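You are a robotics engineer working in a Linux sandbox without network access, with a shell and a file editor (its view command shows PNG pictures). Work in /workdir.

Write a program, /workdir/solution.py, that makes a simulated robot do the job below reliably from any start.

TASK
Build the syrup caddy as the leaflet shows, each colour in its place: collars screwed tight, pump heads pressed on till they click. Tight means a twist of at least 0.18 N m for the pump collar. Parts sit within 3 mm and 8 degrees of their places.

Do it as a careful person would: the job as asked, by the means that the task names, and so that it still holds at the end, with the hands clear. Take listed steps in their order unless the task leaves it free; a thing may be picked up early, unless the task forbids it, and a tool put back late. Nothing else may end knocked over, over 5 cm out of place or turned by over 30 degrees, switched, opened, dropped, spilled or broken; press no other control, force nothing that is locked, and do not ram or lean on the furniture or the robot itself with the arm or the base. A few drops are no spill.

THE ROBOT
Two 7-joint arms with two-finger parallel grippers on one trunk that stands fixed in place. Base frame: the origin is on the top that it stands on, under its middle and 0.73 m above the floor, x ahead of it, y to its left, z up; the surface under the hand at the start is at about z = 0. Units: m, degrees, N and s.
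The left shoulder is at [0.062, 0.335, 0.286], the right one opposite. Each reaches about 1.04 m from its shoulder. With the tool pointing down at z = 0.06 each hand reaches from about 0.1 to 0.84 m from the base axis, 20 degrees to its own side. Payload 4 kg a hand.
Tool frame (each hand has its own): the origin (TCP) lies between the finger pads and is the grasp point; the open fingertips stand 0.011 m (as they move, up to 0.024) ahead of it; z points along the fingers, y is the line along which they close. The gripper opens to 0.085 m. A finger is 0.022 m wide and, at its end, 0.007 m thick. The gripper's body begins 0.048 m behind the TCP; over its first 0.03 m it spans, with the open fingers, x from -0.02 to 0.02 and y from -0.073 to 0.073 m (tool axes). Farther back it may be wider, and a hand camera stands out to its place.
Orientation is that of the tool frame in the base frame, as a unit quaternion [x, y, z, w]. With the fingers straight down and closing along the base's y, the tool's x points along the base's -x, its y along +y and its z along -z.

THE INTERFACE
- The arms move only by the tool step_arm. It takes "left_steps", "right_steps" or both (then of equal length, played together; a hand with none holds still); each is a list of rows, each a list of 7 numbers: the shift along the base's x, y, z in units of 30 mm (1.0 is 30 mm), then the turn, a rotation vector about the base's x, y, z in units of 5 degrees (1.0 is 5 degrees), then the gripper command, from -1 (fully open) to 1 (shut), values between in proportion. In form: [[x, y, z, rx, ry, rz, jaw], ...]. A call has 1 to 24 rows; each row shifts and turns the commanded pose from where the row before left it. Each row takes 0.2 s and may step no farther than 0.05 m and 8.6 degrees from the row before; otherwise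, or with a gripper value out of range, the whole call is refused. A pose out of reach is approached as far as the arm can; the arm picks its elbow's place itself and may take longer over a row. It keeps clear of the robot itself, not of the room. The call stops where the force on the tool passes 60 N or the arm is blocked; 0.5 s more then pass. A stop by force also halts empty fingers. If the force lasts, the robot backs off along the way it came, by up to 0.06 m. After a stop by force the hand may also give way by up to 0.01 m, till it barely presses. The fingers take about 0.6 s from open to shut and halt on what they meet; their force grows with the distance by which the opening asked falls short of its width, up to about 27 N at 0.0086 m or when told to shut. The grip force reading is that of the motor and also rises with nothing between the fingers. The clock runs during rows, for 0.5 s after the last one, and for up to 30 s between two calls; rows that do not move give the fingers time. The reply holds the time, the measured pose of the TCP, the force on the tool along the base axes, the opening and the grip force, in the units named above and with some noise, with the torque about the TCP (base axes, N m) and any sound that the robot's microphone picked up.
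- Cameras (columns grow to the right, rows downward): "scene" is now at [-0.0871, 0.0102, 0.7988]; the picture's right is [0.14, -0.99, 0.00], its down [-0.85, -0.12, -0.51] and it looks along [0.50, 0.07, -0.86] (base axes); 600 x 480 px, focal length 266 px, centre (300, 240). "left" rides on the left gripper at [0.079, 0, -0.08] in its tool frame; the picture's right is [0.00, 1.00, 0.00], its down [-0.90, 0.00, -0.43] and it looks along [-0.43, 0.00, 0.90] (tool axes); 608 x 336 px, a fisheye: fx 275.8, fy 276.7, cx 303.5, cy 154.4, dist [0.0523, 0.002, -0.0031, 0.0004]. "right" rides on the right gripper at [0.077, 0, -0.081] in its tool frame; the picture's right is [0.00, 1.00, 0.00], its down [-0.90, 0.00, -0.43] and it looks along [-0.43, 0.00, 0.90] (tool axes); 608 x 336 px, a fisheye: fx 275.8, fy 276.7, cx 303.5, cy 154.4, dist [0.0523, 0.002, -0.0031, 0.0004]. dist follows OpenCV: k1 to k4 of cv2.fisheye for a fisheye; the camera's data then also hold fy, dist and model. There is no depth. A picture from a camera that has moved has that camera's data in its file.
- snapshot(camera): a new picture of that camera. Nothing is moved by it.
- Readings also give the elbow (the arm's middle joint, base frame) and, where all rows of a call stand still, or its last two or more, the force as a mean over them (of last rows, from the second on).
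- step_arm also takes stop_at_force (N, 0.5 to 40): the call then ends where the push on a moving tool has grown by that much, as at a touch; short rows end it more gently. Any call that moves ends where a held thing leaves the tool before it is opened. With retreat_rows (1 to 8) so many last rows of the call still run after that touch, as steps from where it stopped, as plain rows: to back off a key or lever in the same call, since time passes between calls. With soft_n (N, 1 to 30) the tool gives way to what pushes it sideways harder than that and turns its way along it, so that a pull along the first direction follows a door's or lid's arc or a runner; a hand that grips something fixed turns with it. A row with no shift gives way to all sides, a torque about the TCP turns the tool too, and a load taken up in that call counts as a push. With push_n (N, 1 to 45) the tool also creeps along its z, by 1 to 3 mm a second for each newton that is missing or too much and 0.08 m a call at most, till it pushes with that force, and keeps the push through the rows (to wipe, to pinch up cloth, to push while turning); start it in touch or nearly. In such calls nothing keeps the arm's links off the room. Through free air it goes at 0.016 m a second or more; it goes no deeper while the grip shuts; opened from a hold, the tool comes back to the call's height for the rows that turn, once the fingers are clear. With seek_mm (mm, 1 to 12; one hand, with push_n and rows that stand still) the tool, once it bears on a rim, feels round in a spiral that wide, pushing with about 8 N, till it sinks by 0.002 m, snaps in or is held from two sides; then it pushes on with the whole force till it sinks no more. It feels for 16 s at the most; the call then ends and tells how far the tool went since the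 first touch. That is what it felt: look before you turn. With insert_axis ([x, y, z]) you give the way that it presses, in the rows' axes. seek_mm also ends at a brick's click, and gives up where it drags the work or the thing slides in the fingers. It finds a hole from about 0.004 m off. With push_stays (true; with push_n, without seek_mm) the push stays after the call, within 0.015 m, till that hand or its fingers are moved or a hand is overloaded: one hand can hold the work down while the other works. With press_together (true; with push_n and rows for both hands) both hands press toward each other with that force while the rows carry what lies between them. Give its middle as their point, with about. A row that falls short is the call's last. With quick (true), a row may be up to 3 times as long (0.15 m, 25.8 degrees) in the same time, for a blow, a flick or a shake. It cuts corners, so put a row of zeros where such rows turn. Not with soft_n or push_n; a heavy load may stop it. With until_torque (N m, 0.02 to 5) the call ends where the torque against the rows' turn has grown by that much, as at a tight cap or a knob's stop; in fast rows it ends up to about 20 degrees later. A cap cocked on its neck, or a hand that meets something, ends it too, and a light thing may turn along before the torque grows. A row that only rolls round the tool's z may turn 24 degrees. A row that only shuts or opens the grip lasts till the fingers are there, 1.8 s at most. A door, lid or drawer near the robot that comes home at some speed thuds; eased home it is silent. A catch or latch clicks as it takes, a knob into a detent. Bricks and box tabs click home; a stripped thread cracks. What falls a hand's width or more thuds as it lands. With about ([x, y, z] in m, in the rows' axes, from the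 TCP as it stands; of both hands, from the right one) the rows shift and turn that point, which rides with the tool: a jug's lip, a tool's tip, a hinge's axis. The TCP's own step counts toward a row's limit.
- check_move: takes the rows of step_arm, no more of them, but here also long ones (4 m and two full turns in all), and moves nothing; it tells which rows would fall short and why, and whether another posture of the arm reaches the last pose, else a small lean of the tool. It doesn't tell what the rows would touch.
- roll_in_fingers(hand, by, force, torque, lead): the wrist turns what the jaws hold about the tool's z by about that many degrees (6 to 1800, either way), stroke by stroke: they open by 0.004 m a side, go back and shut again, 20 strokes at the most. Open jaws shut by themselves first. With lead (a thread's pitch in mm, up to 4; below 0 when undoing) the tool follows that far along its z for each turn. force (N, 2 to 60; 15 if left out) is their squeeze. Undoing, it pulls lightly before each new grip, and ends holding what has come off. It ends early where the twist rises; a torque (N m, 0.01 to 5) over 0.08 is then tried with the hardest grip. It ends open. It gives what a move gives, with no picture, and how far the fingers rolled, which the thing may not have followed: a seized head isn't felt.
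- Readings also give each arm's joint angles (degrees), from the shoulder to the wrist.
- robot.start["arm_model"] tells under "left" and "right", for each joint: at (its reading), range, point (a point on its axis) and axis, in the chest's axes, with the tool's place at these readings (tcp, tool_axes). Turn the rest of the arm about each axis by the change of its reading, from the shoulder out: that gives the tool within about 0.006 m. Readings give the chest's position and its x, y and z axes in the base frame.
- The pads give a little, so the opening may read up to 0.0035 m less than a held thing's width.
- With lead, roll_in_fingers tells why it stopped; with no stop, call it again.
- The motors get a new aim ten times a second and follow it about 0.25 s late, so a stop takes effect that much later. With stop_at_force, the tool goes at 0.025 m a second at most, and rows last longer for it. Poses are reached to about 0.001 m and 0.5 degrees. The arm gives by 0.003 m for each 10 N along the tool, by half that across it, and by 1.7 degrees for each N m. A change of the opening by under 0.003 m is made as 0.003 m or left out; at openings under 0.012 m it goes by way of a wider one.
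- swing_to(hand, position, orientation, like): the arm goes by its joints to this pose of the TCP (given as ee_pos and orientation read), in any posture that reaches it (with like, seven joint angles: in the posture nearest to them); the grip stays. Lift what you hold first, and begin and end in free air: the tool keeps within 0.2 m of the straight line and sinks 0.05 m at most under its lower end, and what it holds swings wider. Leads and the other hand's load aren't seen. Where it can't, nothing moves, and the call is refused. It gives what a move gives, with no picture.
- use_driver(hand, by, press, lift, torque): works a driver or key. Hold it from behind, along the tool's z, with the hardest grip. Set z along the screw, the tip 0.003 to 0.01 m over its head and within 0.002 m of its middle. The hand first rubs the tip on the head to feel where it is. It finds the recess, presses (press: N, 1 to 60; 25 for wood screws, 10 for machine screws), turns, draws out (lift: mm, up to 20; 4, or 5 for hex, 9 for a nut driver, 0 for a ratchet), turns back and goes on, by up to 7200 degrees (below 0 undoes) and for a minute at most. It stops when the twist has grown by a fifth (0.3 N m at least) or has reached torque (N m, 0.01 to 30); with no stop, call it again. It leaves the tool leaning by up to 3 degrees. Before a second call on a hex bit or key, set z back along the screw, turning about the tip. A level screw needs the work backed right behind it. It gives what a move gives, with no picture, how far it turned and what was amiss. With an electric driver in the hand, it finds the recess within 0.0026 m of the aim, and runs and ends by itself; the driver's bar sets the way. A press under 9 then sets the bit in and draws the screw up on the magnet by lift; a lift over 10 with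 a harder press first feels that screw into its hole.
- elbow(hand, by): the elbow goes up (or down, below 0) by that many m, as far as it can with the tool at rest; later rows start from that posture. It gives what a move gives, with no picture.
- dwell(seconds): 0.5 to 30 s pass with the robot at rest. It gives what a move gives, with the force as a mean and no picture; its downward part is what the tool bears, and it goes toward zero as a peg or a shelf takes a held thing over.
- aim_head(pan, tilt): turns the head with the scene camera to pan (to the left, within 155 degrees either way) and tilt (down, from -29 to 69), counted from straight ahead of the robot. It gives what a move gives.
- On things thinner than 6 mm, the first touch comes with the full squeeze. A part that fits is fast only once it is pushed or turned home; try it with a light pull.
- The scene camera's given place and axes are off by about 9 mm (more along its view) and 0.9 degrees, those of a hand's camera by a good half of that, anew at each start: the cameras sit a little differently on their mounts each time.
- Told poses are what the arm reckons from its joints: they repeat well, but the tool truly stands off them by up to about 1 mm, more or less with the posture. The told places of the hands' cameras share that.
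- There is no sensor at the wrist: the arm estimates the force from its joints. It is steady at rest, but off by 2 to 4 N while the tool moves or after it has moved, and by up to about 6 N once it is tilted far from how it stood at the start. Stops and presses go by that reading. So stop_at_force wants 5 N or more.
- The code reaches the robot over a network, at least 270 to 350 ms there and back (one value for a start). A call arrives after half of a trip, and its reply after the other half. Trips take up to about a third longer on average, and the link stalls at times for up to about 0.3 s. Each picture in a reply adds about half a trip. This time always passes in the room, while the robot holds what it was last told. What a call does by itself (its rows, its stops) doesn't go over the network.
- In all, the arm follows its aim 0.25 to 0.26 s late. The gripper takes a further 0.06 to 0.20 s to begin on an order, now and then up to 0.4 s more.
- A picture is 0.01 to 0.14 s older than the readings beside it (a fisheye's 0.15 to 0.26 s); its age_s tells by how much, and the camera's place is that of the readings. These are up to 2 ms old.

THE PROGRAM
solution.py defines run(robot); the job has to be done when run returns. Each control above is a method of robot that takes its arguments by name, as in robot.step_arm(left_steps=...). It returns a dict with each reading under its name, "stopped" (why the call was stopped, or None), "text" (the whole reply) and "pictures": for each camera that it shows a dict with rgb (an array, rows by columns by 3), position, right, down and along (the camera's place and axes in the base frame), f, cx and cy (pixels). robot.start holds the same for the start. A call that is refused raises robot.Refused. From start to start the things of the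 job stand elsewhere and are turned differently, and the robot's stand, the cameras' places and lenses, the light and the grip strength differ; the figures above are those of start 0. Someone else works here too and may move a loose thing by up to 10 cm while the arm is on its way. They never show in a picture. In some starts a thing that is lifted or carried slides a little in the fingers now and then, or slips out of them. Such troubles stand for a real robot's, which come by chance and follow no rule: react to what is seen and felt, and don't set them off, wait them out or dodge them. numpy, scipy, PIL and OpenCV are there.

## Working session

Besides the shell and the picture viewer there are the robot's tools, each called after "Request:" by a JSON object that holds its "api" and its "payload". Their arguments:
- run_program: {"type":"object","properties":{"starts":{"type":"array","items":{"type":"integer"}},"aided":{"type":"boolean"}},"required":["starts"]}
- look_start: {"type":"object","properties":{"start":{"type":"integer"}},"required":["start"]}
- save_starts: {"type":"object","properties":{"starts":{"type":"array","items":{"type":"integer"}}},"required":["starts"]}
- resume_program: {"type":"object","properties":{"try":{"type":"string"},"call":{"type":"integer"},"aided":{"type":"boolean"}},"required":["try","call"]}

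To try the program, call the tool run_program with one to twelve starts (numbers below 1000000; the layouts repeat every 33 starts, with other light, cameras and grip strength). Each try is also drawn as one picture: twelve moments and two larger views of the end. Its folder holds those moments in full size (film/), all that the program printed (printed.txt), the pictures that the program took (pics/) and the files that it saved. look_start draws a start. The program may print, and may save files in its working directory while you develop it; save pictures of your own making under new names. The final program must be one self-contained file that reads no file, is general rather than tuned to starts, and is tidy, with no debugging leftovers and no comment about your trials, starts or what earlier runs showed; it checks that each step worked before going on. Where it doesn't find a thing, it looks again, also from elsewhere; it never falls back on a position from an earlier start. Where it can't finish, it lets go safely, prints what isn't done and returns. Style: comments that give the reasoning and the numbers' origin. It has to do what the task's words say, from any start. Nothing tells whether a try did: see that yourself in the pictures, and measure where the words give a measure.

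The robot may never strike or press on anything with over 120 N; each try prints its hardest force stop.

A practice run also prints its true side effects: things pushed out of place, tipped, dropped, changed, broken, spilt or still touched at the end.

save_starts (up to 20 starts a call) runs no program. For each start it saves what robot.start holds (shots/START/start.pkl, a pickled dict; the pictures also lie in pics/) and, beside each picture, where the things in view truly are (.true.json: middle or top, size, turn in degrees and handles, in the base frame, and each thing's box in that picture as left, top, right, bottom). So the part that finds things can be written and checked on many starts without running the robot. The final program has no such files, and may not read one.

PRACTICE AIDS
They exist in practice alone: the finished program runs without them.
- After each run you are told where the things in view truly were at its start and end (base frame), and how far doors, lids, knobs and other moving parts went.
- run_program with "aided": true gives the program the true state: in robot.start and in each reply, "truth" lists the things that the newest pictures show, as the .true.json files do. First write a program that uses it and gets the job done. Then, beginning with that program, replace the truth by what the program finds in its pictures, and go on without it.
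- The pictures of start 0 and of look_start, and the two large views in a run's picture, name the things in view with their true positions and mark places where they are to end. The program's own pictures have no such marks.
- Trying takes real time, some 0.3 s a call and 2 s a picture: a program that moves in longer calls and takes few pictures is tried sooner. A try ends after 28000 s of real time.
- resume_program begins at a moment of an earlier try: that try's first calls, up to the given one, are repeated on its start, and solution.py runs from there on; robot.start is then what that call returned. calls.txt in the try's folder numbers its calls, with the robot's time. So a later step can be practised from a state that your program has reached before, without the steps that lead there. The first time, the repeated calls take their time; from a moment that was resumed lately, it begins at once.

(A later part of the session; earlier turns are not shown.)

```bash
cd /workdir; ls; ls runs | tail; wc -l src/*.py; cat runs/010_start0/log.txt | cut -c1-220 | head -150
```

```text
dev
pics
runs
shots
solution.py
src
start0
tmp
009_start13
009_start15
009_start2
009_start24
009_start27
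009_start30
009_start5
009_start6
009_start8
010_start0
  120 src/p0_geometry.py
  106 src/p1_things.py
  135 src/p2_view.py
  157 src/p3_fit.py
  255 src/p4_world.py
  218 src/p5_arm.py
  223 src/p6_plan.py
  417 src/p7_job.py
 1631 total
   0.0     1 > survey (left)
   7.9     1    1 swing_to r {} [330.0 -310.0 399.5|t179.9 y0.0] F [2.2, 0.5, -0.1] w 0.0853 q [6, -6, 2, 95, 0, 91, -4] 
  10.5     1    2 swing_to l {} [419.4 59.8 240.6|t157.9 y170.0] F [0.8, -1.4, -1.6] w 0.0853 q [46, 12, 0, 111, 19, 40, 132] 
  13.7     1    4 swing_to l {} [399.5 99.7 270.0|t179.7 y-179.8] F [1.6, 0.1, -1.6] w 0.0853 q [34, 16, 0, 95, 0, 69, 146] 
  15.8     1    6 swing_to l {} [330.1 29.9 230.2|t167.9 y164.9] F [0.5, -0.6, 0.1] w 0.0853 q [42, 25, -3, 91, -5, 75, 152] 
  19.0     1    8 swing_to l {} [419.7 290.1 300.0|t179.8 y-170.0] F [3.8, -2.9, -0.8] w 0.0853 q [6, 8, 0, 99, 0, 73, 164] 
  25.0     1    10 swing_to l {} [450.0 -0.4 259.8|t169.9 y-125.3] F [0.8, 1.6, -0.2] w 0.0853 q [46, 31, 0, 74, 10, 77, 77] 
  28.3     1    12 swing_to l {} [330.3 220.5 289.9|t179.8 y-84.9] F [3.5, -2.2, 0.2] w 0.0853 q [24, -1, 2, 110, 0, 70, 63] 
  32.8     1    14 swing_to l {} [360.1 300.2 289.6|t180.0 y-10.0] F [0.4, -1.2, -0.8] w 0.0853 q [15, 1, 10, 109, 0, 70, 5] 
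  37.5     1    16 swing_to l {} [300.4 79.5 269.9|t179.7 y9.8] F [2.6, 0.1, -0.9] w 0.0853 q [44, 8, -2, 105, 0, 67, -56] 
  42.8     1    18 swing_to l {} [420.5 200.2 269.3|t175.2 y115.0] F [0.2, -0.9, 0.0] w 0.0853 q [18, 10, 2, 102, -4, 64, -130] 
  42.8     5 > survey (right)
  54.6     5    20 swing_to l {} [329.8 310.4 400.1|t179.7 y-0.1] F [1.8, -0.2, -1.0] w 0.0853 q [8, -6, 4, 95, 0, 91, -4] 
  62.5     5    21 swing_to r {} [420.3 -60.3 239.8|t158.2 y-170.0] F [1.5, 0.1, 0.7] w 0.0853 q [44, 12, -1, 111, 20, 41, 132] 
  65.5     5    23 swing_to r {} [399.6 -100.3 270.1|t179.8 y-179.9] F [1.7, 1.0, 0.5] w 0.0853 q [33, 16, -2, 95, 1, 69, 146] 
  67.8     5    25 swing_to r {} [329.8 -29.6 229.9|t167.9 y-165.0] F [0.9, 0.3, 1.6] w 0.0853 q [41, 25, -3, 91, -5, 75, 152] 
  71.0     5    27 swing_to r {} [420.2 -290.8 300.5|t179.9 y169.8] F [1.0, 1.2, -0.1] w 0.0853 q [6, 8, 0, 99, 0, 73, 164] 
  77.0     5    29 swing_to r {} [449.7 -0.2 260.2|t170.0 y125.0] F [1.6, -0.4, -0.3] w 0.0853 q [46, 31, 0, 75, 10, 77, 76] 
  80.2     5    31 swing_to r {} [329.7 -220.3 289.8|t179.7 y85.1] F [2.5, 1.7, 0.6] w 0.0853 q [25, -1, 2, 111, 0, 70, 63] 
  84.7     5    33 swing_to r {} [360.0 -300.6 289.9|t179.9 y10.0] F [1.7, 1.6, 1.1] w 0.0853 q [15, 1, 10, 109, 0, 70, 5] 
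  89.5     5    35 swing_to r {} [300.2 -80.1 270.3|t179.7 y-9.8] F [1.4, -0.6, 0.2] w 0.0853 q [44, 8, -2, 105, 0, 67, -56] 
  94.8     5    37 swing_to r {} [420.0 -199.8 270.0|t175.0 y-115.0] F [0.9, 1.1, 0.4] w 0.0853 q [19, 10, 2, 103, -4, 64, -130] 
  94.8    13 = recognise (metal caddy) -> 0.5092 [337.6 63.6 -0.6|t0.4 y-98.7] ERR[ 0.8 -0.4 -1.1] true t0 y-99.0
  94.8    14 = recognise (lime bottle) -> 0.6054 [422.5 333.4 10.5|t0.6 y20.4] ERR[ 0.2 -0.1  1.5] true t0 y111.0
  94.8    16 = recognise (mango bottle) -> 0.5961 [349.6 461.4 11.3|t0.6 y46.2] ERR[-0.5 -0.2  2.3] true t0 y137.0
  94.8    18 = recognise (ginger bottle) -> 0.6135 [333.0 299.8 9.5|t0.4 y36.9] ERR[0.  0.4 0.5] true t0 y-53.0
  94.8    19 = recognise (white pump) -> 0.731 [342.4 -145.8 9.1|t0.1 y1.3] ERR[1.4 0.1 0.1] true t0 y-88.0
  94.8    19 = recognise (white pump) -> 0.6997 [427.9 -143.1 9.3|t0.2 y5.6] ERR[1.  0.1 0.3] true t0 y-88.0
  94.8    19 = recognise (white pump) -> 0.6825 [256.1 -148.9 9.1|t0.2 y-2.5] ERR[1.3 0.1 0.1] true t0 y-88.0
  94.8    21 = recognise (lime head) -> 0.6658 [499.9 -370.6 -0.0|t0.1 y168.0] ERR[ 1.2 -0.9 -0.5] true t0 y-99.0
  94.8    22 = recognise (mango head) -> 0.615 [263.9 -355.7 0.1|t0.1 y-11.4] ERR[ 0.6  0.7 -0.4] true t0 y76.0
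  94.8    24 = recognise (ginger head) -> 0.6537 [356.8 -202.6 8.7|t0.1 y-177.9] ERR[ 0.8 -0.1 -0.8] true t0 y-88.0
  94.8    24 = recognise (lime plate) -> 0.5817 [347.3 -264.9 8.8|t0.0 y92.3] ERR[ 1.3  0.1 -0.2] true t0 y-88.0
  94.8    25 = recognise (mango plate) -> 0.4518 [434.1 -262.1 8.8|t0.3 y94.6] ERR[ 2.  -0.1 -0.2] true t0 y-88.0
  94.8    26 = recognise (ginger plate) -> 0.5155 [260.8 -267.7 8.9|t0.1 y91.1] ERR[ 0.8  0.3 -0.1] true t0 y-88.0
  94.8    27 = recognise (black collar) -> 0.6567 [184.7 305.2 8.9|t0.1 y-3.3] ERR[ 0.7 -0.8 -0.6] true t0 y113.0
  94.8    28 = recognise (black collar) -> 0.6634 [455.3 -9.5 1.8|t7.0 y-1.0] ERR[ 0.3 -0.7  1.2] true t0 y-146.0
  94.8    29 = recognise (black collar) -> 0.6023 [452.9 126.3 0.2|t0.2 y1.3] ERR[-0.1 -0.7 -0.3] true t0 y-112.0
  94.8    29 = sits_right (lime bottle [422.5 333.4 10.5|t0.6 y20.4]) -> False 
  94.8    29 > build_in (lime bottle)
  94.8    30 = to_pick (lime bottle) -> (left G(0, 0, 0) build [367.8 148.0 12.3|t0.4 y-8.7]) 
 121.5    30    39 step_arm l {'left_steps': 1} [329.7 310.2 399.9|t179.7 y-0.1] F [2.0, -0.3, -0.7] w 0.0684 q [8, -6, 4, 95, 0, 91, -4] 
 128.9    30    40 swing_to r {} [329.9 -309.9 400.0|t179.9 y0.1] F [1.9, 1.6, -0.1] w 0.0853 q [9, -6, 4, 95, 0, 91, -5] 
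 131.9    30    41 swing_to l {} [421.3 332.3 190.4|t179.3 y20.5] F [0.8, -0.1, 1.1] w 0.0684 q [2, 15, 2, 112, 0, 52, -20] 
 134.6    30    42 step_arm l {'left_steps': 8, 'stop_at_force': 12} [422.2 332.4 144.2|t179.5 y20.5] F [1.2, 0.4, 1.4] w 0.0684 q [1, 20, 2, 116, -1, 43, -19] 
 134.6    30     fit lime bottle v18 [422.5 333.4 10.5|t0.6 y20.4] -> [421.4 332.6 10.4|t0.5 y21.7] share 0.56
 134.6    32     fit lime bottle v18 [422.2 333.3 10.8|t0.7 y20.4] -> [421.4 332.7 10.8|t0.4 y21.3] share 0.56
 134.6    32 = confirm (lime bottle v18) -> True [421.4 332.7 10.8|t0.4 y21.3] ERR[-0.4 -0.6  1.8] true t0 y111.0
 138.0    32    44 step_arm l {'left_steps': 1} [422.4 331.4 145.8|t179.4 y21.0] F [0.9, -1.4, -1.5] w 0.0684 q [2, 20, 2, 116, 0, 44, -20] 
 141.5    32    45 step_arm l {'left_steps': 13, 'stop_at_force': 8} [420.8 333.2 94.8|t179.4 y21.5] F [1.5, -1.2, 2.0] w 0.0684 q [0, 26, 0, 120, 1, 34, -22] 
 142.5    32    46 step_arm l {'left_steps': 1, 'stop_at_force': 8} [422.1 332.0 95.4|t179.9 y21.0] F [-0.7, -1.4, 0.6] w 0.0684 q [0, 26, 0, 120, 0, 34, -21] 
 144.3    32    47 step_arm l {'left_steps': 1} [421.6 331.8 95.8|t179.4 y21.1] F [-1.1, 0.7, -1.0] w 0.0536 q [0, 26, 0, 119, 0, 35, -21] 
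 147.0    32    48 step_arm l {'left_steps': 9} [421.0 332.0 258.6|t179.4 y21.0] F [0.8, -1.0, -1.6] w 0.0536 q [0, 11, 0, 104, 0, 66, -21] 
 147.0    32     fit lime bottle v19 [420.1 332.2 174.2|t0.6 y21.0] -> [419.3 332.0 172.4|t1.4 y19.8] share 0.58
 147.0    32 = measure_held (left) -> v19 [419.3 332.0 172.4|t1.4 y19.8] ERR[-1.4 -0.3  0.4] true t1 y110.0 inhand [-0.8 -0.1 86.2|t179.2 y1.2]
 147.0    32 = to_go_on (left) -> (build [367.8 148.0 12.3|t0.4 y-8.7]) 
 147.0    32 > insert (left [367.8 148.0 12.3|t0.4 y-8.7] True)
 150.0    32    50 swing_to l {} [368.4 148.2 260.3|t179.4 y-7.5] F [0.7, 1.2, -0.4] w 0.0536 q [29, 10, -1, 105, 0, 65, -22] 
 155.5    32    51 step_arm l {'left_steps': 20, 'stop_at_force': 12} [368.6 148.5 146.6|t179.4 y-7.3] F [0.3, 0.6, 1.7] w 0.0536 q [29, 19, -1, 117, 0, 43, -23] 
 155.5    32     fit lime bottle v20 [368.1 147.8 60.4|t0.4 y-8.6] -> [368.7 147.7 60.7|t0.2 y-8.8] share 0.63
 155.5    32 = measure_held (left) -> v20 [368.7 147.7 60.7|t0.2 y-8.8] ERR[-0.3 -0.5  0.7] true t1 y82.0 inhand [-0.2 -0.0 85.9|t179.2 y1.5]
 155.5    32     fit metal caddy v20 [337.6 63.6 -0.6|t0.4 y-98.7] -> [335.1 63.6 -0.6|t0.4 y-98.5] share 0.52
 155.5    32 = measure_seat (lime bottle v20) -> [365.1 148.0 12.3|t0.4 y-98.5] caddy [335.1 63.6 -0.6|t0.4 y-98.5] ERR[-1.7 -0.5 -1.1] true t0 y-99.0
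 157.2    32    53 step_arm l {'left_steps': 1} [365.4 149.1 134.4|t179.4 y-7.3] F [1.1, 0.7, -0.1] w 0.0536 q [29, 20, -1, 118, 0, 41, -22] 
 161.4    32    54 step_arm l {'left_steps': 16, 'stop_at_force': 15} [365.7 148.9 99.4|t179.6 y-7.0] F [-3.2, -0.1, 11.2] w 0.0536 q [30, 25, -1, 120, 0, 35, -23] 
 161.4    32 = lower (left [365.1 148.0 12.3|t0.4 y-8.5] 0.032 15) -> 0.001195 
 163.1    32    55 step_arm l {'left_steps': 1} [365.4 148.9 99.4|t179.7 y-6.9] F [-0.6, -0.8, 1.7] w 0.0684 q [30, 25, -1, 121, 0, 35, -24] 
 164.8    32    56 step_arm l {'left_steps': 4} [364.9 149.4 146.3|t179.2 y-6.9] F [1.5, -0.6, -2.4] w 0.0684 q [29, 19, -1, 118, 0, 43, -23] 
 164.8    33     fit metal caddy v21 [335.1 63.6 -0.6|t0.4 y-98.5] -> [335.1 63.2 -0.5|t0.4 y-98.6] share 0.44
 164.8    33 = measure_seat (lime bottle v21) -> [365.2 147.6 12.4|t0.4 y-98.6] caddy [335.1 63.2 -0.5|t0.4 y-98.6] ERR[-1.7 -0.8 -1. ] true t0 y-99.0
 164.8    33     fit lime bottle v21 [365.2 147.6 12.4|t0.4 y-8.6] -> [364.0 147.5 12.3|t0.5 y-7.4] share 0.68
 164.8    33 = sits_right (lime bottle [364.0 147.5 12.3|t0.5 y-7.4]) -> True 
 164.8    33 = sits_right (mango bottle [349.6 461.4 11.3|t0.6 y46.2]) -> False 
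 164.8    33 > build_in (mango bottle)
 164.8    33 = to_pick (mango bottle) -> (left G(0, 0, 0) build [352.0 60.6 12.4|t0.4 y-8.6]) 
 167.2    33    58 step_arm l {'left_steps': 1} [364.8 149.4 145.9|t179.3 y-7.0] F [1.6, -0.7, -2.2] w 0.0684 q [29, 19, -1, 118, 0, 43, -23] 
 168.4    33    59 step_arm l {'left_steps': 2} [365.0 149.1 190.6|t179.2 y-6.9] F [0.7, -1.8, -0.8] w 0.0684 q [29, 14, -1, 114, 0, 52, -23] 
 174.0    33    60 swing_to l {} [349.8 460.1 190.4|t179.5 y-43.8] F [2.0, -2.4, 0.7] w 0.0684 q [-24, 10, 0, 119, 0, 50, 68] 
 176.6    33    61 step_arm l {'left_steps': 8, 'stop_at_force': 12} [348.8 459.9 145.4|t179.6 y-43.8] F [0.5, 0.3, 1.7] w 0.0684 q [-24, 15, 0, 124, 1, 41, 67] 
 176.6    33     fit mango bottle v22 [349.6 461.4 11.3|t0.6 y46.2] -> [349.3 461.0 11.2|t0.9 y45.9] share 0.53
 176.6    35     fit mango bottle v22 [349.3 461.3 11.3|t1.0 y46.3] -> [349.3 461.0 11.3|t0.9 y45.8] share 0.53
 176.6    35 = confirm (mango bottle v22) -> True [349.3 461.0 11.3|t0.9 y45.8] ERR[-0.5 -0.8  2.3] true t0 y137.0
 180.2    35    63 step_arm l {'left_steps': 1} [349.1 458.7 146.4|t178.6 y-44.3] F [-0.6, -0.2, -0.4] w 0.0684 q [-23, 15, 0, 124, 2, 41, 66] 
 181.3    35    64 step_arm l {'left_steps': 1} [350.5 459.4 145.1|t179.1 y-44.3] F [-0.5, -0.5, -0.1] w 0.0684 q [-24, 15, 0, 124, 1, 41, 67] 
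 182.5    35    65 step_arm l {'left_steps': 1} [349.4 458.9 145.4|t179.0 y-43.8] F [0.2, 0.6, 2.3] w 0.0684 q [-23, 15, 0, 124, 1, 41, 66] 
 185.9    35    66 step_arm l {'left_steps': 13, 'stop_at_force': 8} [349.4 459.6 96.0|t179.2 y-44.3] F [0.8, 0.2, 0.6] w 0.0684 q [-24, 22, 0, 128, 1, 30, 67] 
 187.9    35    67 step_arm l {'left_steps': 1} [349.7 460.1 97.0|t179.1 y-44.3] F [1.5, -0.1, 0.7] w 0.0536 q [-24, 22, 0, 128, 1, 30, 67] 
 190.6    35    68 step_arm l {'left_steps': 9} [349.0 459.6 258.6|t179.2 y-44.3] F [-0.9, -0.2, -2.9] w 0.0536 q [-24, 4, 0, 112, 1, 64, 68] 
 190.6    35     fit mango bottle v23 [349.1 460.8 174.2|t0.8 y45.7] -> [348.8 461.2 172.8|t2.6 y45.9] share 0.35
 190.6    35     fit mango bottle v23 [322.5 486.7 184.5|t30.5 y45.7] -> [322.3 484.8 183.9|t29.7 y48.9] share 0.25
 190.6    35     fit mango bottle v23 [335.3 474.2 176.9|t15.5 y45.7] -> [333.9 475.9 180.2|t19.0 y44.6] share 0.25
 190.6    35     fit mango bottle v23 [349.1 460.8 174.2|t0.8 y45.7] -> [348.8 461.2 172.8|t2.6 y45.9] share 0.35
 190.6    35     fit mango bottle v23 [362.9 447.3 176.6|t14.5 y45.7] -> [363.2 448.9 174.7|t12.7 y50.0] share 0.16
 190.6    35     fit mango bottle v23 [375.7 434.7 183.8|t29.5 y45.7] -> [376.0 437.7 183.4|t27.8 y50.7] share 0.09
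 190.6    36     fit mango bottle v23 [322.5 486.7 176.5|t30.5 y45.7] -> [324.3 485.3 175.8|t30.1 y45.2] share 0.14
 190.6    36     fit mango bottle v23 [335.3 474.2 168.9|t15.5 y45.7] -> [332.4 476.7 171.5|t18.6 y46.4] share 0.13
 190.6    36     fit mango bottle v23 [349.1 460.8 166.2|t0.8 y45.7] -> [347.8 462.2 168.0|t2.9 y48.3] share 0.26
 190.6    36     fit mango bottle v23 [362.9 447.3 168.6|t14.5 y45.7] -> [360.8 450.1 169.8|t11.9 y48.1] share 0.20
 190.6    36     fit mango bottle v23 [375.7 434.7 175.8|t29.5 y45.7] -> [376.1 435.5 176.5|t30.1 y47.2] share 0.10
 190.6    36     fit mango bottle v23 [322.5 486.7 168.5|t30.5 y45.7] -> [322.7 485.5 165.9|t28.4 y47.8] share 0.19
 190.6    36     fit mango bottle v23 [335.3 474.2 160.9|t15.5 y45.7] -> [334.8 476.4 161.6|t18.4 y41.6] share 0.13
 190.6    36     fit mango bottle v23 [349.1 460.8 158.2|t0.8 y45.7] -> [346.1 463.9 160.6|t4.9 y44.2] share 0.23
 190.6    36     fit mango bottle v23 [362.9 447.3 160.6|t14.5 y45.7] -> [360.7 448.3 163.2|t13.1 y41.7] share 0.18
 190.6    36     fit mango bottle v23 [375.7 434.7 167.8|t29.5 y45.7] -> [372.6 438.7 166.1|t23.5 y46.9] share 0.10
 190.6    36 = measure_held (left) -> v23 [348.8 461.2 172.8|t2.6 y45.9] ERR[1.  0.  1.8] true t2 y140.0 inhand [-0.4 -0.0 85.8|t178.0 y-90.2]
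 190.6    36 = to_go_on (left) -> (build [352.0 60.6 12.4|t0.4 y-8.6]) 
 190.6    36 > insert (left [352.0 60.6 12.4|t0.4 y-8.6] True)
 195.6    36    70 swing_to l {} [352.8 62.9 260.4|t178.0 y-98.8] F [0.8, 1.4, -1.5] w 0.0536 q [40, 14, -1, 99, -2, 66, 58] 
 201.1    36    71 step_arm l {'left_steps': 20, 'stop_at_force': 12} [353.4 62.8 144.3|t178.0 y-98.6] F [2.1, -0.2, 0.2] w 0.0536 q [39, 24, -2, 110, -1, 46, 58] 
 201.1    36     fit mango bottle v24 [352.2 60.5 58.5|t0.5 y-8.4] -> [352.6 64.9 58.2|t2.6 y-8.3] share 0.26
 201.1    36     fit mango bottle v24 [358.0 98.3 67.6|t30.0 y-8.5] -> [356.7 96.2 67.0|t27.1 y-5.8] share 0.24
 201.1    36     fit mango bottle v24 [355.1 80.0 60.6|t15.0 y-8.4] -> [355.4 81.8 62.2|t15.8 y-9.8] share 0.21
 201.1    36     fit mango bottle v24 [352.2 60.5 58.5|t0.5 y-8.4] -> [352.6 64.9 58.2|t2.6 y-8.3] share 0.26
 201.1    36     fit mango bottle v24 [349.3 41.2 61.7|t15.0 y-8.4] -> [349.3 40.1 58.6|t16.3 y-7.4] share 0.18
 201.1    36     fit mango bottle v24 [346.7 23.3 69.7|t30.0 y-8.4] -> [348.4 23.5 67.5|t28.4 y-4.6] share 0.10
 201.1    36     fit mango bottle v24 [358.0 98.3 59.6|t30.0 y-8.5] -> [357.6 94.4 58.2|t27.2 y-8.9] share 0.14
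 201.1    36     fit mango bottle v24 [355.1 80.0 52.6|t15.0 y-8.4] -> [355.8 85.8 53.0|t19.9 y-7.8] share 0.15
 201.1    36     fit mango bottle v24 [352.2 60.5 50.5|t0.5 y-8.4] -> [353.1 65.8 50.2|t3.9 y-11.5] share 0.16
 201.1    36     fit mango bottle v24 [349.3 41.2 53.7|t15.0 y-8.4] -> [349.5 43.1 54.7|t13.9 y-9.0] share 0.17
 201.1    36     fit mango bottle v24 [346.7 23.3 61.7|t30.0 y-8.4] -> [347.6 23.9 63.1|t30.7 y-6.5] share 0.09
 201.1    36     fit mango bottle v24 [358.0 98.3 51.6|t30.0 y-8.5] -> [356.3 95.2 50.1|t25.9 y-5.5] share 0.18
 201.1    36     fit mango bottle v24 [355.1 80.0 44.6|t15.0 y-8.4] -> [355.5 80.6 46.3|t16.1 y-9.4] share 0.10
 201.1    36     fit mango bottle v24 [352.2 60.5 42.5|t0.5 y-8.4] -> [352.8 64.4 45.0|t2.3 y-11.9] share 0.14
 201.1    36     fit mango bottle v24 [349.3 41.2 45.7|t15.0 y-8.4] -> [348.8 43.3 45.0|t13.2 y-11.7] share 0.06
 201.1    36     fit mango bottle v24 [346.7 23.3 53.7|t30.0 y-8.4] -> [345.9 23.6 53.0|t29.3 y-10.3] share 0.10
 201.1    36 = measure_held (left) -> v24 [352.6 64.9 58.2|t2.6 y-8.3] ERR[0.9 0.5 1.1] true t4 y86.0 inhand [-4.8 0.3 86.0|t175.6 y-90.3]
 201.1    36     fit metal caddy v24 [335.1 63.2 -0.5|t0.4 y-98.6] -> [337.2 63.2 -0.6|t0.4 y-98.7] share 0.43
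 201.1    36 = measure_seat (mango bottle v24) -> [354.1 60.6 12.3|t0.4 y-98.7] caddy [337.2 63.2 -0.6|t0.4 y-98.7] ERR[ 0.4 -0.8 -1.1] true t0 y-99.0
 203.3    36    73 step_arm l {'left_steps': 1} [355.4 62.4 134.2|t175.5 y-99.3] F [-1.4, -1.6, 0.4] w 0.0536 q [36, 24, -4, 113, -4, 41, 62] 
 204.4    36    74 step_arm l {'left_steps': 1} [354.1 62.3 134.5|t175.4 y-98.7] F [-0.4, -0.6, 0.2] w 0.0536 q [36, 24, -4, 112, -4, 42, 62] 
 205.5    36    75 step_arm l {'left_steps': 1} [355.3 62.3 134.4|t176.1 y-99.3] F [0.9, 0.0, 1.3] w 0.0536 q [37, 24, -4, 112, -3, 42, 62] 
 207.8    36    76 step_arm l {'left_steps': 16, 'stop_at_force': 15} [355.9 62.7 130.2|t176.0 y-98.8] F [0.3, 1.3, 2.2] w 0.0536 q [36, 24, -4, 113, -3, 41, 61] stopped in row 7 (left hand): the force on the tool change
 207.8    36 = lower (left [354.1 60.6 12.3|t0.4 y-8.7] 0.032 15) -> 0.03177 
 209.4    36    77 step_arm l {'left_steps': 4} [355.7 62.5 166.8|t175.5 y-98.8] F [0.3, 0.6, -1.1] w 0.0536 q [36, 21, -4, 110, -3, 47, 61] 
 211.1    36    78 step_arm l {'left_steps': 4, 'stop_at_force': 12} [354.6 61.9 145.1|t175.5 y-98.8] F [-0.1, 0.4, 0.1] w 0.0536 q [36, 23, -4, 112, -3, 43, 61] 
 211.1    37     fit mango bottle v25 [354.0 60.1 59.0|t0.2 y-8.6] -> [353.7 58.7 59.4|t1.1 y-8.7] share 0.30
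 211.1    37     fit mango bottle v25 [359.8 97.8 68.6|t29.9 y-8.5] -> [359.0 99.1 70.4|t31.3 y-6.2] share 0.21
 211.1    37     fit mango bottle v25 [357.0 79.6 61.3|t14.9 y-8.5] -> [356.5 77.4 62.7|t13.2 y-7.8] share 0.22
 211.1    37     fit mango bottle v25 [354.0 60.1 59.0|t0.2 y-8.6] -> [353.7 58.7 59.4|t1.1 y-8.7] share 0.30
 211.1    37     fit mango bottle v25 [350.9 40.6 61.9|t15.1 y-8.6] -> [351.8 43.0 59.6|t12.4 y-6.7] share 0.26
 211.1    37     fit mango bottle v25 [348.1 22.6 69.7|t30.1 y-8.7] -> [348.4 23.6 67.4|t28.5 y-8.6] share 0.12
 211.1    37     fit mango bottle v25 [359.8 97.8 60.6|t29.9 y-8.5] -> [358.8 95.5 60.8|t30.7 y-7.2] share 0.17
 211.1    37     fit mango bottle v25 [357.0 79.6 53.3|t14.9 y-8.5] -> [356.6 80.5 53.2|t16.5 y-6.9] share 0.14
 211.1    37     fit mango bottle v25 [354.0 60.1 51.0|t0.2 y-8.6] -> [353.8 59.2 51.7|t1.1 y-6.4] share 0.21
 211.1    37     fit mango bottle v25 [350.9 40.6 53.9|t15.1 y-8.6] -> [350.3 41.2 55.1|t14.5 y-10.0] share 0.24
 211.1    37     fit mango bottle v25 [348.1 22.6 61.7|t30.1 y-8.7] -> [349.2 23.8 61.6|t28.3 y-6.6] share 0.11
 211.1    37     fit mango bottle v25 [359.8 97.8 52.6|t29.9 y-8.5] -> [358.5 96.8 53.8|t29.9 y-6.0] share 0.16
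 211.1    37     fit mango bottle v25 [357.0 79.6 45.3|t14.9 y-8.5] -> [356.6 81.9 49.2|t17.5 y-5.8] share 0.18
 211.1    37     fit mango bottle v25 [354.0 60.1 43.0|t0.2 y-8.6] -> [353.9 60.1 44.9|t0.3 y-8.5] share 0.15
 211.1    37     fit mango bottle v25 [350.9 40.6 45.9|t15.1 y-8.6] -> [350.4 38.6 47.8|t17.8 y-9.0] share 0.08
```

```bash
cd /workdir; cat src/p7_job.py
```

```text
# ----------------------------------------------------------------------------------------- the job

# The left hand's survey poses (x, y, z, yaw, pitch); the right hand takes their mirror images. They cover its
# half of the top from several sides, and most of them show the leaflet, whose print the calibration feeds on.
SURVEY = [(0.42, 0.06, 0.24, -10, 22), (0.40, 0.10, 0.27, 0, 0), (0.33, 0.03, 0.23, -15, -12),
          (0.42, 0.29, 0.30, 10, 0), (0.45, 0.00, 0.26, 55, 10), (0.33, 0.22, 0.29, 95, 0),
          (0.36, 0.30, 0.29, 170, 0), (0.30, 0.08, 0.27, -170, 0), (0.42, 0.20, 0.27, -65, 5)]

# How far each kind goes into or over its counterpart (mm), and how far above that it stops for a picture:
# high enough for the camera to see past it.
DEPTH = {'bottle': 32, 'pump': 96, 'collar': 46, 'head': 10, 'plate': 9}
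HOVER = {'bottle': 15, 'pump': 15, 'collar': 35, 'head': 35, 'plate': 20}
THREAD = 9 * MM         # three turns of 3 mm
TIGHT = 0.26            # N m: the 0.18 that is asked for and a margin for the wrist's estimate
IN_HAND = (3, 0.3, 4, 1, 10, 8)     # slack along the tool's axes: the pads leave a part free only in their own plane


def nearest_alike(kind, pose, former):
    """Of the poses that the part's symmetry makes alike, the one nearest to a former pose."""
    between = pose[:3, :3].T @ former[:3, :3]
    angle = np.degrees(np.arctan2(between[1, 0] - between[0, 1], between[0, 0] + between[1, 1]))
    step = 360 / SYMMETRY[kind] if SYMMETRY[kind] < 24 else 0.01
    return pose @ turn('z', step * round(angle / step))


def apart(a, b):
    """The distance and the angle between two poses."""
    return norm(a[:3, 3] - b[:3, 3]), np.degrees(Rotation.from_matrix(a[:3, :3].T @ b[:3, :3]).magnitude())


class Job:
    def __init__(self, robot):
        self.world, readings = World(), dict(robot.start)
        self.arms = left, right = [Arm(name, robot, readings, self.world) for name in ('left', 'right')]
        left.other, right.other = right, left
        self.planner = Planner(self.world, self.arms)
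        self.parts = []
        # The robot's own fixed parts: the two shoulder columns and the scene camera's pole between them.
        self.world.things += [rod(arm.chain.shoulder * (1, 1, 0), arm.chain.shoulder, 100) for arm in self.arms]
        self.world.things.append(rod(np.zeros(3), np.array([-0.06, 0, 0.9]), 100))

    # ------------------------------------------------------------------------------------ finding

    def survey(self, arm):
        arm.other.rest()
        arm.rise()
        views = []
        for x, y, z, yaw, pitch in SURVEY:
            arm.travel(arm.raised(tool_pose(x, y * arm.side, z, yaw * arm.side, pitch)))
            views.append(self.look(arm))
        return views

    def learn_room(self):
        world = self.world
        world.read_leaflet(np.concatenate([calibrate(self.survey(arm)) for arm in self.arms]))
        world.map_room()
        world.caddy = Thing('caddy', 'metal')
        self.parts = [Thing(kind, {'pump': 'white', 'collar': 'black'}.get(kind, colour), seat=seat_of(kind, place))
                      for kind in SEATS for place, colour in enumerate(world.order)]
        # The big things come first, so that it is known what they hide.
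        for thing in [world.caddy] + sorted(self.parts, key=lambda part: ('bottle', 'pump', 'head', 'plate', 'collar').index(part.kind)):
            thing.sure = self.recognise(thing) > 0.45
            if thing.pose is not None and thing.kind in HOLDERS and tilt_of(thing.pose) < 10:
                world.things.append(Thing(HOLDERS[thing.kind], 'grey', thing.pose))
        self.find_missing()

    def recognise(self, thing):
        """Gives the thing the pose that best fits the pictures since it last moved; returns how well it fits."""
        world = self.world
        if thing in world.things:
            world.things.remove(thing)
        views = world.views[thing.since:]
        found = [world.find_caddy(thing, views) if thing is world.caddy else world.find_part(thing, views)]
        if thing.pose is not None and thing is not world.caddy:
            found.append(world.best_fit(thing, [thing.pose], views, FREE))
        pose, share = max(found, key=lambda one: one[1])
        if pose is not None:
            self.place(thing, pose)
            world.things.append(thing)
        return share

    def place(self, thing, pose):
        """Notes a new pose. What is built into the caddy goes with it."""
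        if thing is self.world.caddy and thing.pose is not None:
            for part in self.parts:
                if part.built:
                    part.pose = pose @ inverse(thing.pose) @ part.pose
        thing.pose = pose

    def lose(self, thing):
        thing.sure, thing.since = False, len(self.world.views)

    def look(self, arm):
        """Takes a picture, and notes loose parts that are no longer where it should show them."""
        view = arm.look()
        for part in self.parts:
            if part.sure and not part.built and part.kind != 'pump' and all(part is not any_arm.held for any_arm in self.arms):
                probes = carry(part.pose, 0.5 * part.middle + 0.5 * part.corners)
                pixels = view.project(probes)
                shown = (view.read(view.clear, pixels) > 0) & ~self.world.screens(part).hide(probes, view.eye)
                if norm(part.centre - view.eye) < 0.35 and shown.mean() > 0.7 and view.read(view.mask(part.colour), pixels[shown]).mean() < 15:
                    part.sure, part.since = False, view.number
        return view

    def look_at(self, spot):
        """Three pictures of a spot from as different sides as can be reached."""
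        world = self.world
        for arm in sorted(self.arms, key=lambda arm: (arm.held is not None) - arm.side * spot[1]):
            tools = np.array([tool_pose(0, 0, 0, yaw, pitch) for yaw in range(0, 360, 20) for pitch in (-20, 0, 15, 30)])
            # This ray, in the tool's frame, passes well above the fingertips in the picture.
            eye, ray = np.array([0.079, 0, -0.08]), tools[:, :3, :3] @ np.array([-0.25, 0, 0.97])
            tools = moved(tools, spot - 0.22 * ray - carry(tools, eye[None])[:, 0])
            tools = moved(tools, ray * ((arm.raised(tools) - tools)[:, 2, 3] / ray[:, 2])[:, None])
            joints, room = arm.chain.solve(tools)
            balls = np.concatenate([arm.chain.balls(joints)[1], carry_balls(tools, arm.load())], 1)
            obstacles = [thing for thing in world.things if thing is not arm.held] + arm.other.parked
            screens = Screens([thing for thing in world.things if thing.distance(spot) > 0.02])
            eyes = carry(tools, eye[None])[:, 0]
            worth = np.array([-9.0 if screens.hide(spot[None], one)[0] else -2 * norm(one - spot) for one in eyes])
            worth[(room < 5) | (world.clearance(balls, obstacles) < 0.02)] = -9
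            if np.sum(worth > -9) < 3:
                continue
            arm.other.rest()
            arm.rise()
            earlier = [spot - view.eye for view in world.views[-3:] if norm(spot - view.eye) < 0.35] or [-UP]
            for _ in range(3):
                novelty = np.min([angle_between(ray, one) for one in earlier], 0).clip(None, 50) / 40
                best = np.argmax(worth + novelty - 0.1 * np.abs(joints - arm.joints).max(1))
                arm.travel(tools[best])
                self.look(arm)
                earlier.append(ray[best])
                worth[best] = -9
            return

    def find(self, thing):
        """Looks for a thing where it is thought to be, then all over the top, and last wherever it seems to be."""
        share = 0.0
        for surveyor in [None, None, *sorted(self.arms, key=lambda arm: -arm.side * (0 if thing.pose is None else thing.pose[1, 3])), None]:
            if surveyor:
                self.survey(surveyor)
                self.recognise(thing)
            if thing.pose is not None:
                spot = thing.centre * (1, 1, 0) + min(thing.centre[2], 0.04) * UP
                self.look_at(spot)
                share = self.recognise(thing)
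                if share > (0.3 if thing.kind == 'plate' else 0.4) and norm((thing.centre - spot)[:2]) < 0.08:
                    break
        thing.sure = share > 0.3
        if not thing.sure:
            raise Trouble(f"the {thing} can't be found")

    def find_missing(self):
        for thing in [self.world.caddy] + self.parts:
            if not thing.sure:
                self.find(thing)

    def confirm(self, part, view):
        """Refines a part's pose with a close picture. False if it isn't there."""
        world = self.world
        screens = world.screens(part)
        if part.kind in HOLDERS and tilt_of(part.pose) < 10:
            pose, share = fit(part, part.pose, [view], screens, (3, 3, 0.3, 0.5, 0.5, 4), (5, 3, 2, 2))
        else:
            seen, share = fit(part, part.pose, [view], screens, (5, 5, 1, 3, 3, 10))
            if share < 0.25 or norm(carry(seen, part.middle) - part.centre) > 10 * MM:
                return False
            views = world.views[part.since:]
            pose, _ = max(world.fit_at(part, part.centre, views), world.best_fit(part, [part.pose], views, (2, 2, 0.5, 1, 1, 3)),
                          key=lambda one: one[1])
            # The other pictures settle how it rests; this one shares the hand's own error and settles where.
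            pose, share = fit(part, pose, [view], screens, (3, 3, 0.3, 1, 1, 5), (3, 3, 2, 2))
        if share > 0.25:
            part.pose = nearest_alike(part.kind, pose, part.pose)
        return share > 0.25

    def measure_held(self, arm):
        """Takes a picture and finds from it how the part sits in the fingers, where it may have slid or swung."""
        part, view = arm.held, arm.look()
        pose, share = fit(part, part.pose, [view], Screens([]), IN_HAND, frame=arm.tool)
        if share < 0.45:
            pads = shift(z=0.01)
            starts = [moved(arm.tool @ pads @ turn('y', swung) @ inverse(pads) @ inverse(arm.grasp), -slid * UP)
                      for slid in (0, 0.008, 0.016) for swung in (-30, -15, 0, 15, 30)]
            other, better = max((fit(part, start, [view], Screens([]), IN_HAND, frame=arm.tool) for start in starts), key=lambda one: one[1])
            if better > share + 0.05:
                pose, share = other, better
        if share > 0.15:
            part.pose, arm.grasp = pose, inverse(pose) @ arm.tool
        view.cover(part)
        return view

    def measure_seat(self, part, view):
        """The pose that the part is to take, from a close picture of what it goes into or onto."""
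        world, caddy = self.world, self.world.caddy
        screens = world.screens(caddy, part)
        pose, share = fit(caddy, caddy.pose, [view], screens, (3, 3, 0.3, 0.1, 0.1, 1.5), (5, 3, 2, 1.5, 1.5))
        if share < 0.3 or norm((pose - caddy.pose)[:3, 3]) > 6 * MM:
            self.lose(caddy)
            raise Trouble("the caddy isn't where it was")
        self.place(caddy, pose)
        goal = caddy.pose @ part.seat
        if part.kind in ('pump', 'collar', 'head'):
            # A bottle has a millimetre of play in its socket, and a pump as much in the neck.
            below = self.part_at('bottle' if part.kind == 'pump' else 'pump', part)
            pose, share = fit(below, below.pose, [view], world.screens(below, part), (1.5, 1.5, 0.3, 0.7, 0.7, 1), (3, 3, 2, 2))
            if share > 0.25:
                below.pose = pose
            goal[:2, 3] = carry(below.pose, 2 * below.middle)[:2]
        return goal

    def part_at(self, kind, neighbour):
        """The part of that kind that belongs to the same bottle."""
        return next(part for part in self.parts if part.kind == kind and part.seat[0, 3] == neighbour.seat[0, 3])

    # ----------------------------------------------------------------------------------- handling

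    def come_over(self, arm, tool):
        """Brings the hand down to a pose from above, feeling for anything that isn't expected there."""
        arm.other.rest()
        if norm((tool - arm.tool)[:2, 3]) > 0.01 or apart(tool, arm.tool)[1] > 10:
            arm.rise()
            arm.travel(arm.raised(tool))
        arm.go(tool, within=3 * MM, step=0.006, stop_at_force=12)

    def pick(self, part):
        for _ in range(5):
            self.find_missing()
            arm, grasp, _, _ = self.planner.to_pick(part)
            planned = part.pose
            arm.grip(grasp.width + GAP)
            self.come_over(arm, planned @ grasp.pose @ shift(z=-BACK))
            view = self.look(arm)
            if not self.confirm(part, view):
                part.sure, part.since = False, view.number
                continue
            part.sure, tool = True, part.pose @ grasp.pose
            if apart(part.pose, planned)[1] > 12 or not all(other.sure for other in self.parts) \
                    or self.planner.rate(arm, part, tool[None], np.array([grasp.width]), 2 * MM)[0] == np.inf:
                continue
            self.planner.failed.append(tool)
            part.sure = False
            arm.go(tool @ shift(z=-BACK), within=MM)
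            arm.go(tool, step=0.004, stop_at_force=8)
            self.take(arm, part, grasp)
            self.planner.failed.pop()
            if part.kind in HOLDERS:
                for holder in self.world.things:
                    if holder.kind == HOLDERS[part.kind] and norm((holder.pose - tool @ inverse(grasp.pose))[:3, 3]) < 0.01:
                        holder.pose = tool @ inverse(grasp.pose)
            arm.go(arm.raised(arm.tool), within=10 * MM, step=0.02)
            self.measure_held(arm)
            return arm
        raise Trouble(f"the {part} doesn't keep still for a grasp")

    def take(self, arm, part, grasp):
        arm.grip(0)
        # The pads give by up to 3.5 mm, and a bottle is 4 mm narrower below its shoulder.
        if not -(8 if part.kind == 'bottle' else 4) * MM < arm.opening - grasp.width < 3 * MM:
            arm.grip(grasp.width + GAP)
            raise Trouble(f"the fingers didn't close on the {part} as they should")
        arm.held, arm.grasp, arm.width, part.sure = part, grasp.pose, arm.opening, True

    def let_go(self, arm):
        part, arm.held = arm.held, None
        arm.grip(max(arm.width, 6 * MM) + GAP)
        part.since = len(self.world.views)
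        arm.go(arm.tool @ shift(z=-BACK), within=5 * MM, step=0.015)

    def lower(self, arm, pose, depth, force):
        """Lowers the held part to a pose over its last `depth`; returns by how much it stays above it."""
        tool = pose @ arm.grasp
        arm.go(moved(tool, (depth + 4 * MM) * UP), within=0.3 * MM)
        arm.line(moved(tool, -3 * MM * UP), step=0.0025, stop_at_force=force)
        return arm.tool[2, 3] - tool[2, 3]

    def insert(self, arm, pose, building):
        """Puts the held part into or onto its counterpart. After a miss it looks again and aims a little aside."""
        part = arm.held
        depth = DEPTH[part.kind] * MM
        rest = THREAD * UP * (part.kind == 'collar')
        for aside in ((0, 0), (0, 0), (1, 0), (-1, 0), (0, 1), (0, -1)):
            self.come_over(arm, moved(pose @ arm.grasp, rest + (depth + HOVER[part.kind] * MM) * UP))
            view = self.measure_held(arm)
            if building:
                pose = nearest_alike(part.kind, self.measure_seat(part, view), pose)
            aim = moved(pose, rest + self.world.caddy.pose[:3, :2] @ aside * MM)
            if part.kind == 'head':
                if self.press_head(arm, aim):
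                    return pose
            elif self.lower(arm, aim, depth, 15 if part.kind == 'bottle' else 8) < 3 * MM:
                return moved(pose, rest)
            arm.go(moved(arm.tool, (depth + 5 * MM) * UP), within=20 * MM, step=0.01)
        raise Trouble(f"the {part} doesn't go in")

    def press_head(self, arm, pose):
        """A head snaps on at 12 to 20 N, under which the arm gives by 6 mm."""
        tool = pose @ arm.grasp
        if self.lower(arm, moved(pose, 5 * MM * UP), 5 * MM, 6) > 3 * MM:
            return False
        reply = arm.line(moved(tool, -9 * MM * UP), step=0.0015, stop_at_force=22)
        return 'snap' in str(reply.get('heard'))

    def tighten(self, arm, collar):
        """Rolls the collar down its thread till the wrist feels the twist."""
        pump = self.part_at('pump', collar)
        axis = shift(*carry(pump.pose, 1.5 * pump.middle)[:2], self.world.caddy.pose[2, 3] + SEATS['collar'] * MM + THREAD)
        tools = spins(axis, 24) @ grasps_of('collar')[0].pose
        joints, room = arm.chain.solve(tools)
        tool = tools[np.argmin(np.abs(joints[:, 6]) + 9 * (room < 5))]      # each stroke turns the wrist by 120 degrees
        arm.grip(36 * MM + GAP)
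        self.come_over(arm, tool @ shift(z=-BACK))
        tool[:2, 3] = self.measure_seat(collar, self.look(arm))[:2, 3]
        arm.go(tool @ shift(z=-BACK), within=MM)
        arm.go(tool, step=0.004, stop_at_force=8)
        rolled, tight = 0.0, False
        while rolled < 2200 and not tight:
            reply = arm.call('roll_in_fingers', hand=arm.name, by=1200, force=20, torque=TIGHT, lead=3)
            rolled, tight = rolled + max(reply['fingers rolled'], 100), 'torque' in (reply['stopped'] or '')
        arm.go(arm.tool @ shift(z=-BACK), within=5 * MM, step=0.015)
        collar.pose, collar.since = moved(axis, -THREAD * UP), len(self.world.views)
        if not tight:
            raise Trouble("the collar doesn't get tight")

    def set_down(self, arm, pose):
        part = arm.held
        if part.kind in HOLDERS:
            pose = self.insert(arm, pose, False)
        else:
            self.come_over(arm, moved(pose @ arm.grasp, 0.03 * UP))
            self.measure_held(arm)
            if self.lower(arm, pose, 4 * MM, 6) > 5 * MM:
                raise Trouble(f'something is in the way of the {part}')
        self.let_go(arm)
        part.pose = pose
        self.look(arm)

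    def hand_over(self, giver, grasp):
        part, taker = giver.held, giver.other
        pose = self.planner.meeting(giver, grasp)
        taker.rest()
        giver.rise()
        giver.travel(pose @ giver.grasp)
        self.measure_held(giver)
        tool = part.pose @ grasp.pose
        taker.grip(grasp.width + GAP)
        taker.travel(tool @ shift(z=-1.5 * BACK))
        try:
            taker.go(tool, step=0.004, stop_at_force=10)
            self.take(taker, part, grasp)
        except Trouble:
            taker.go(taker.tool @ shift(z=-1.5 * BACK), within=10 * MM)
            raise
        self.let_go(giver)
        giver.go(giver.tool @ shift(z=-0.5 * BACK), within=10 * MM)
        giver.rest()
        self.measure_held(taker)

    def sits_right(self, part, pose):
        """Whether a pose is the part's place: the task's 3 mm and 8 degrees."""
        goal = self.world.caddy.pose @ part.seat
        distance, angle = apart(nearest_alike(part.kind, pose, goal), goal)
        return distance < 3 * MM and angle < 8

    def build_in(self, part):
        """Takes the part and gets it to its place, if need be by way of a stage or of the other hand."""
        for _ in range(5):
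            arm = next((arm for arm in self.arms if arm.held is part), None) or self.pick(part)
            self.find_missing()
            way, target = self.planner.to_go_on(arm)
            if way == 'stage':
                self.set_down(arm, target)
            elif way == 'pass':
                self.hand_over(arm, target)
            else:
                pose = self.insert(arm, target, True)
                self.let_go(arm)
                part.pose, part.built = pose, True
                if part.kind == 'collar':
                    self.tighten(arm, part)
                view = self.look(arm)
                self.measure_seat(part, view)
                pose, share = fit(part, part.pose, [view], self.world.screens(part), (2, 2, 1, 2, 2, 6), (5, 3, 2, 2))
                if share > 0.25 and self.sits_right(part, pose):
                    part.pose = pose
                    return
                part.built = part.sure = False
                raise Trouble(f"the {part} doesn't seem to sit right")
        raise Trouble(f"the {part} doesn't get to its place")

    def build(self):
        self.learn_room()
        for part in self.parts:
            for _ in range(6):
                try:
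                    if not part.built:
                        self.find_missing()
                        if not any(arm.held is part for arm in self.arms) and self.sits_right(part, part.pose):
                            part.built = True
                        else:
                            self.build_in(part)
                except Trouble as trouble:
                    print(f'Trying again: {trouble}.')
            if not part.built:
                raise Trouble(f"the {part} couldn't be built in")


def run(robot):
    job = Job(robot)
    try:
        job.build()
        print('The caddy is built.')
    except Trouble as trouble:
        print(f'Stopped: {trouble}. Not done:', ', '.join(str(part) for part in job.parts if not part.built) or 'anything')
    for arm in job.arms:
        arm.rest()
```

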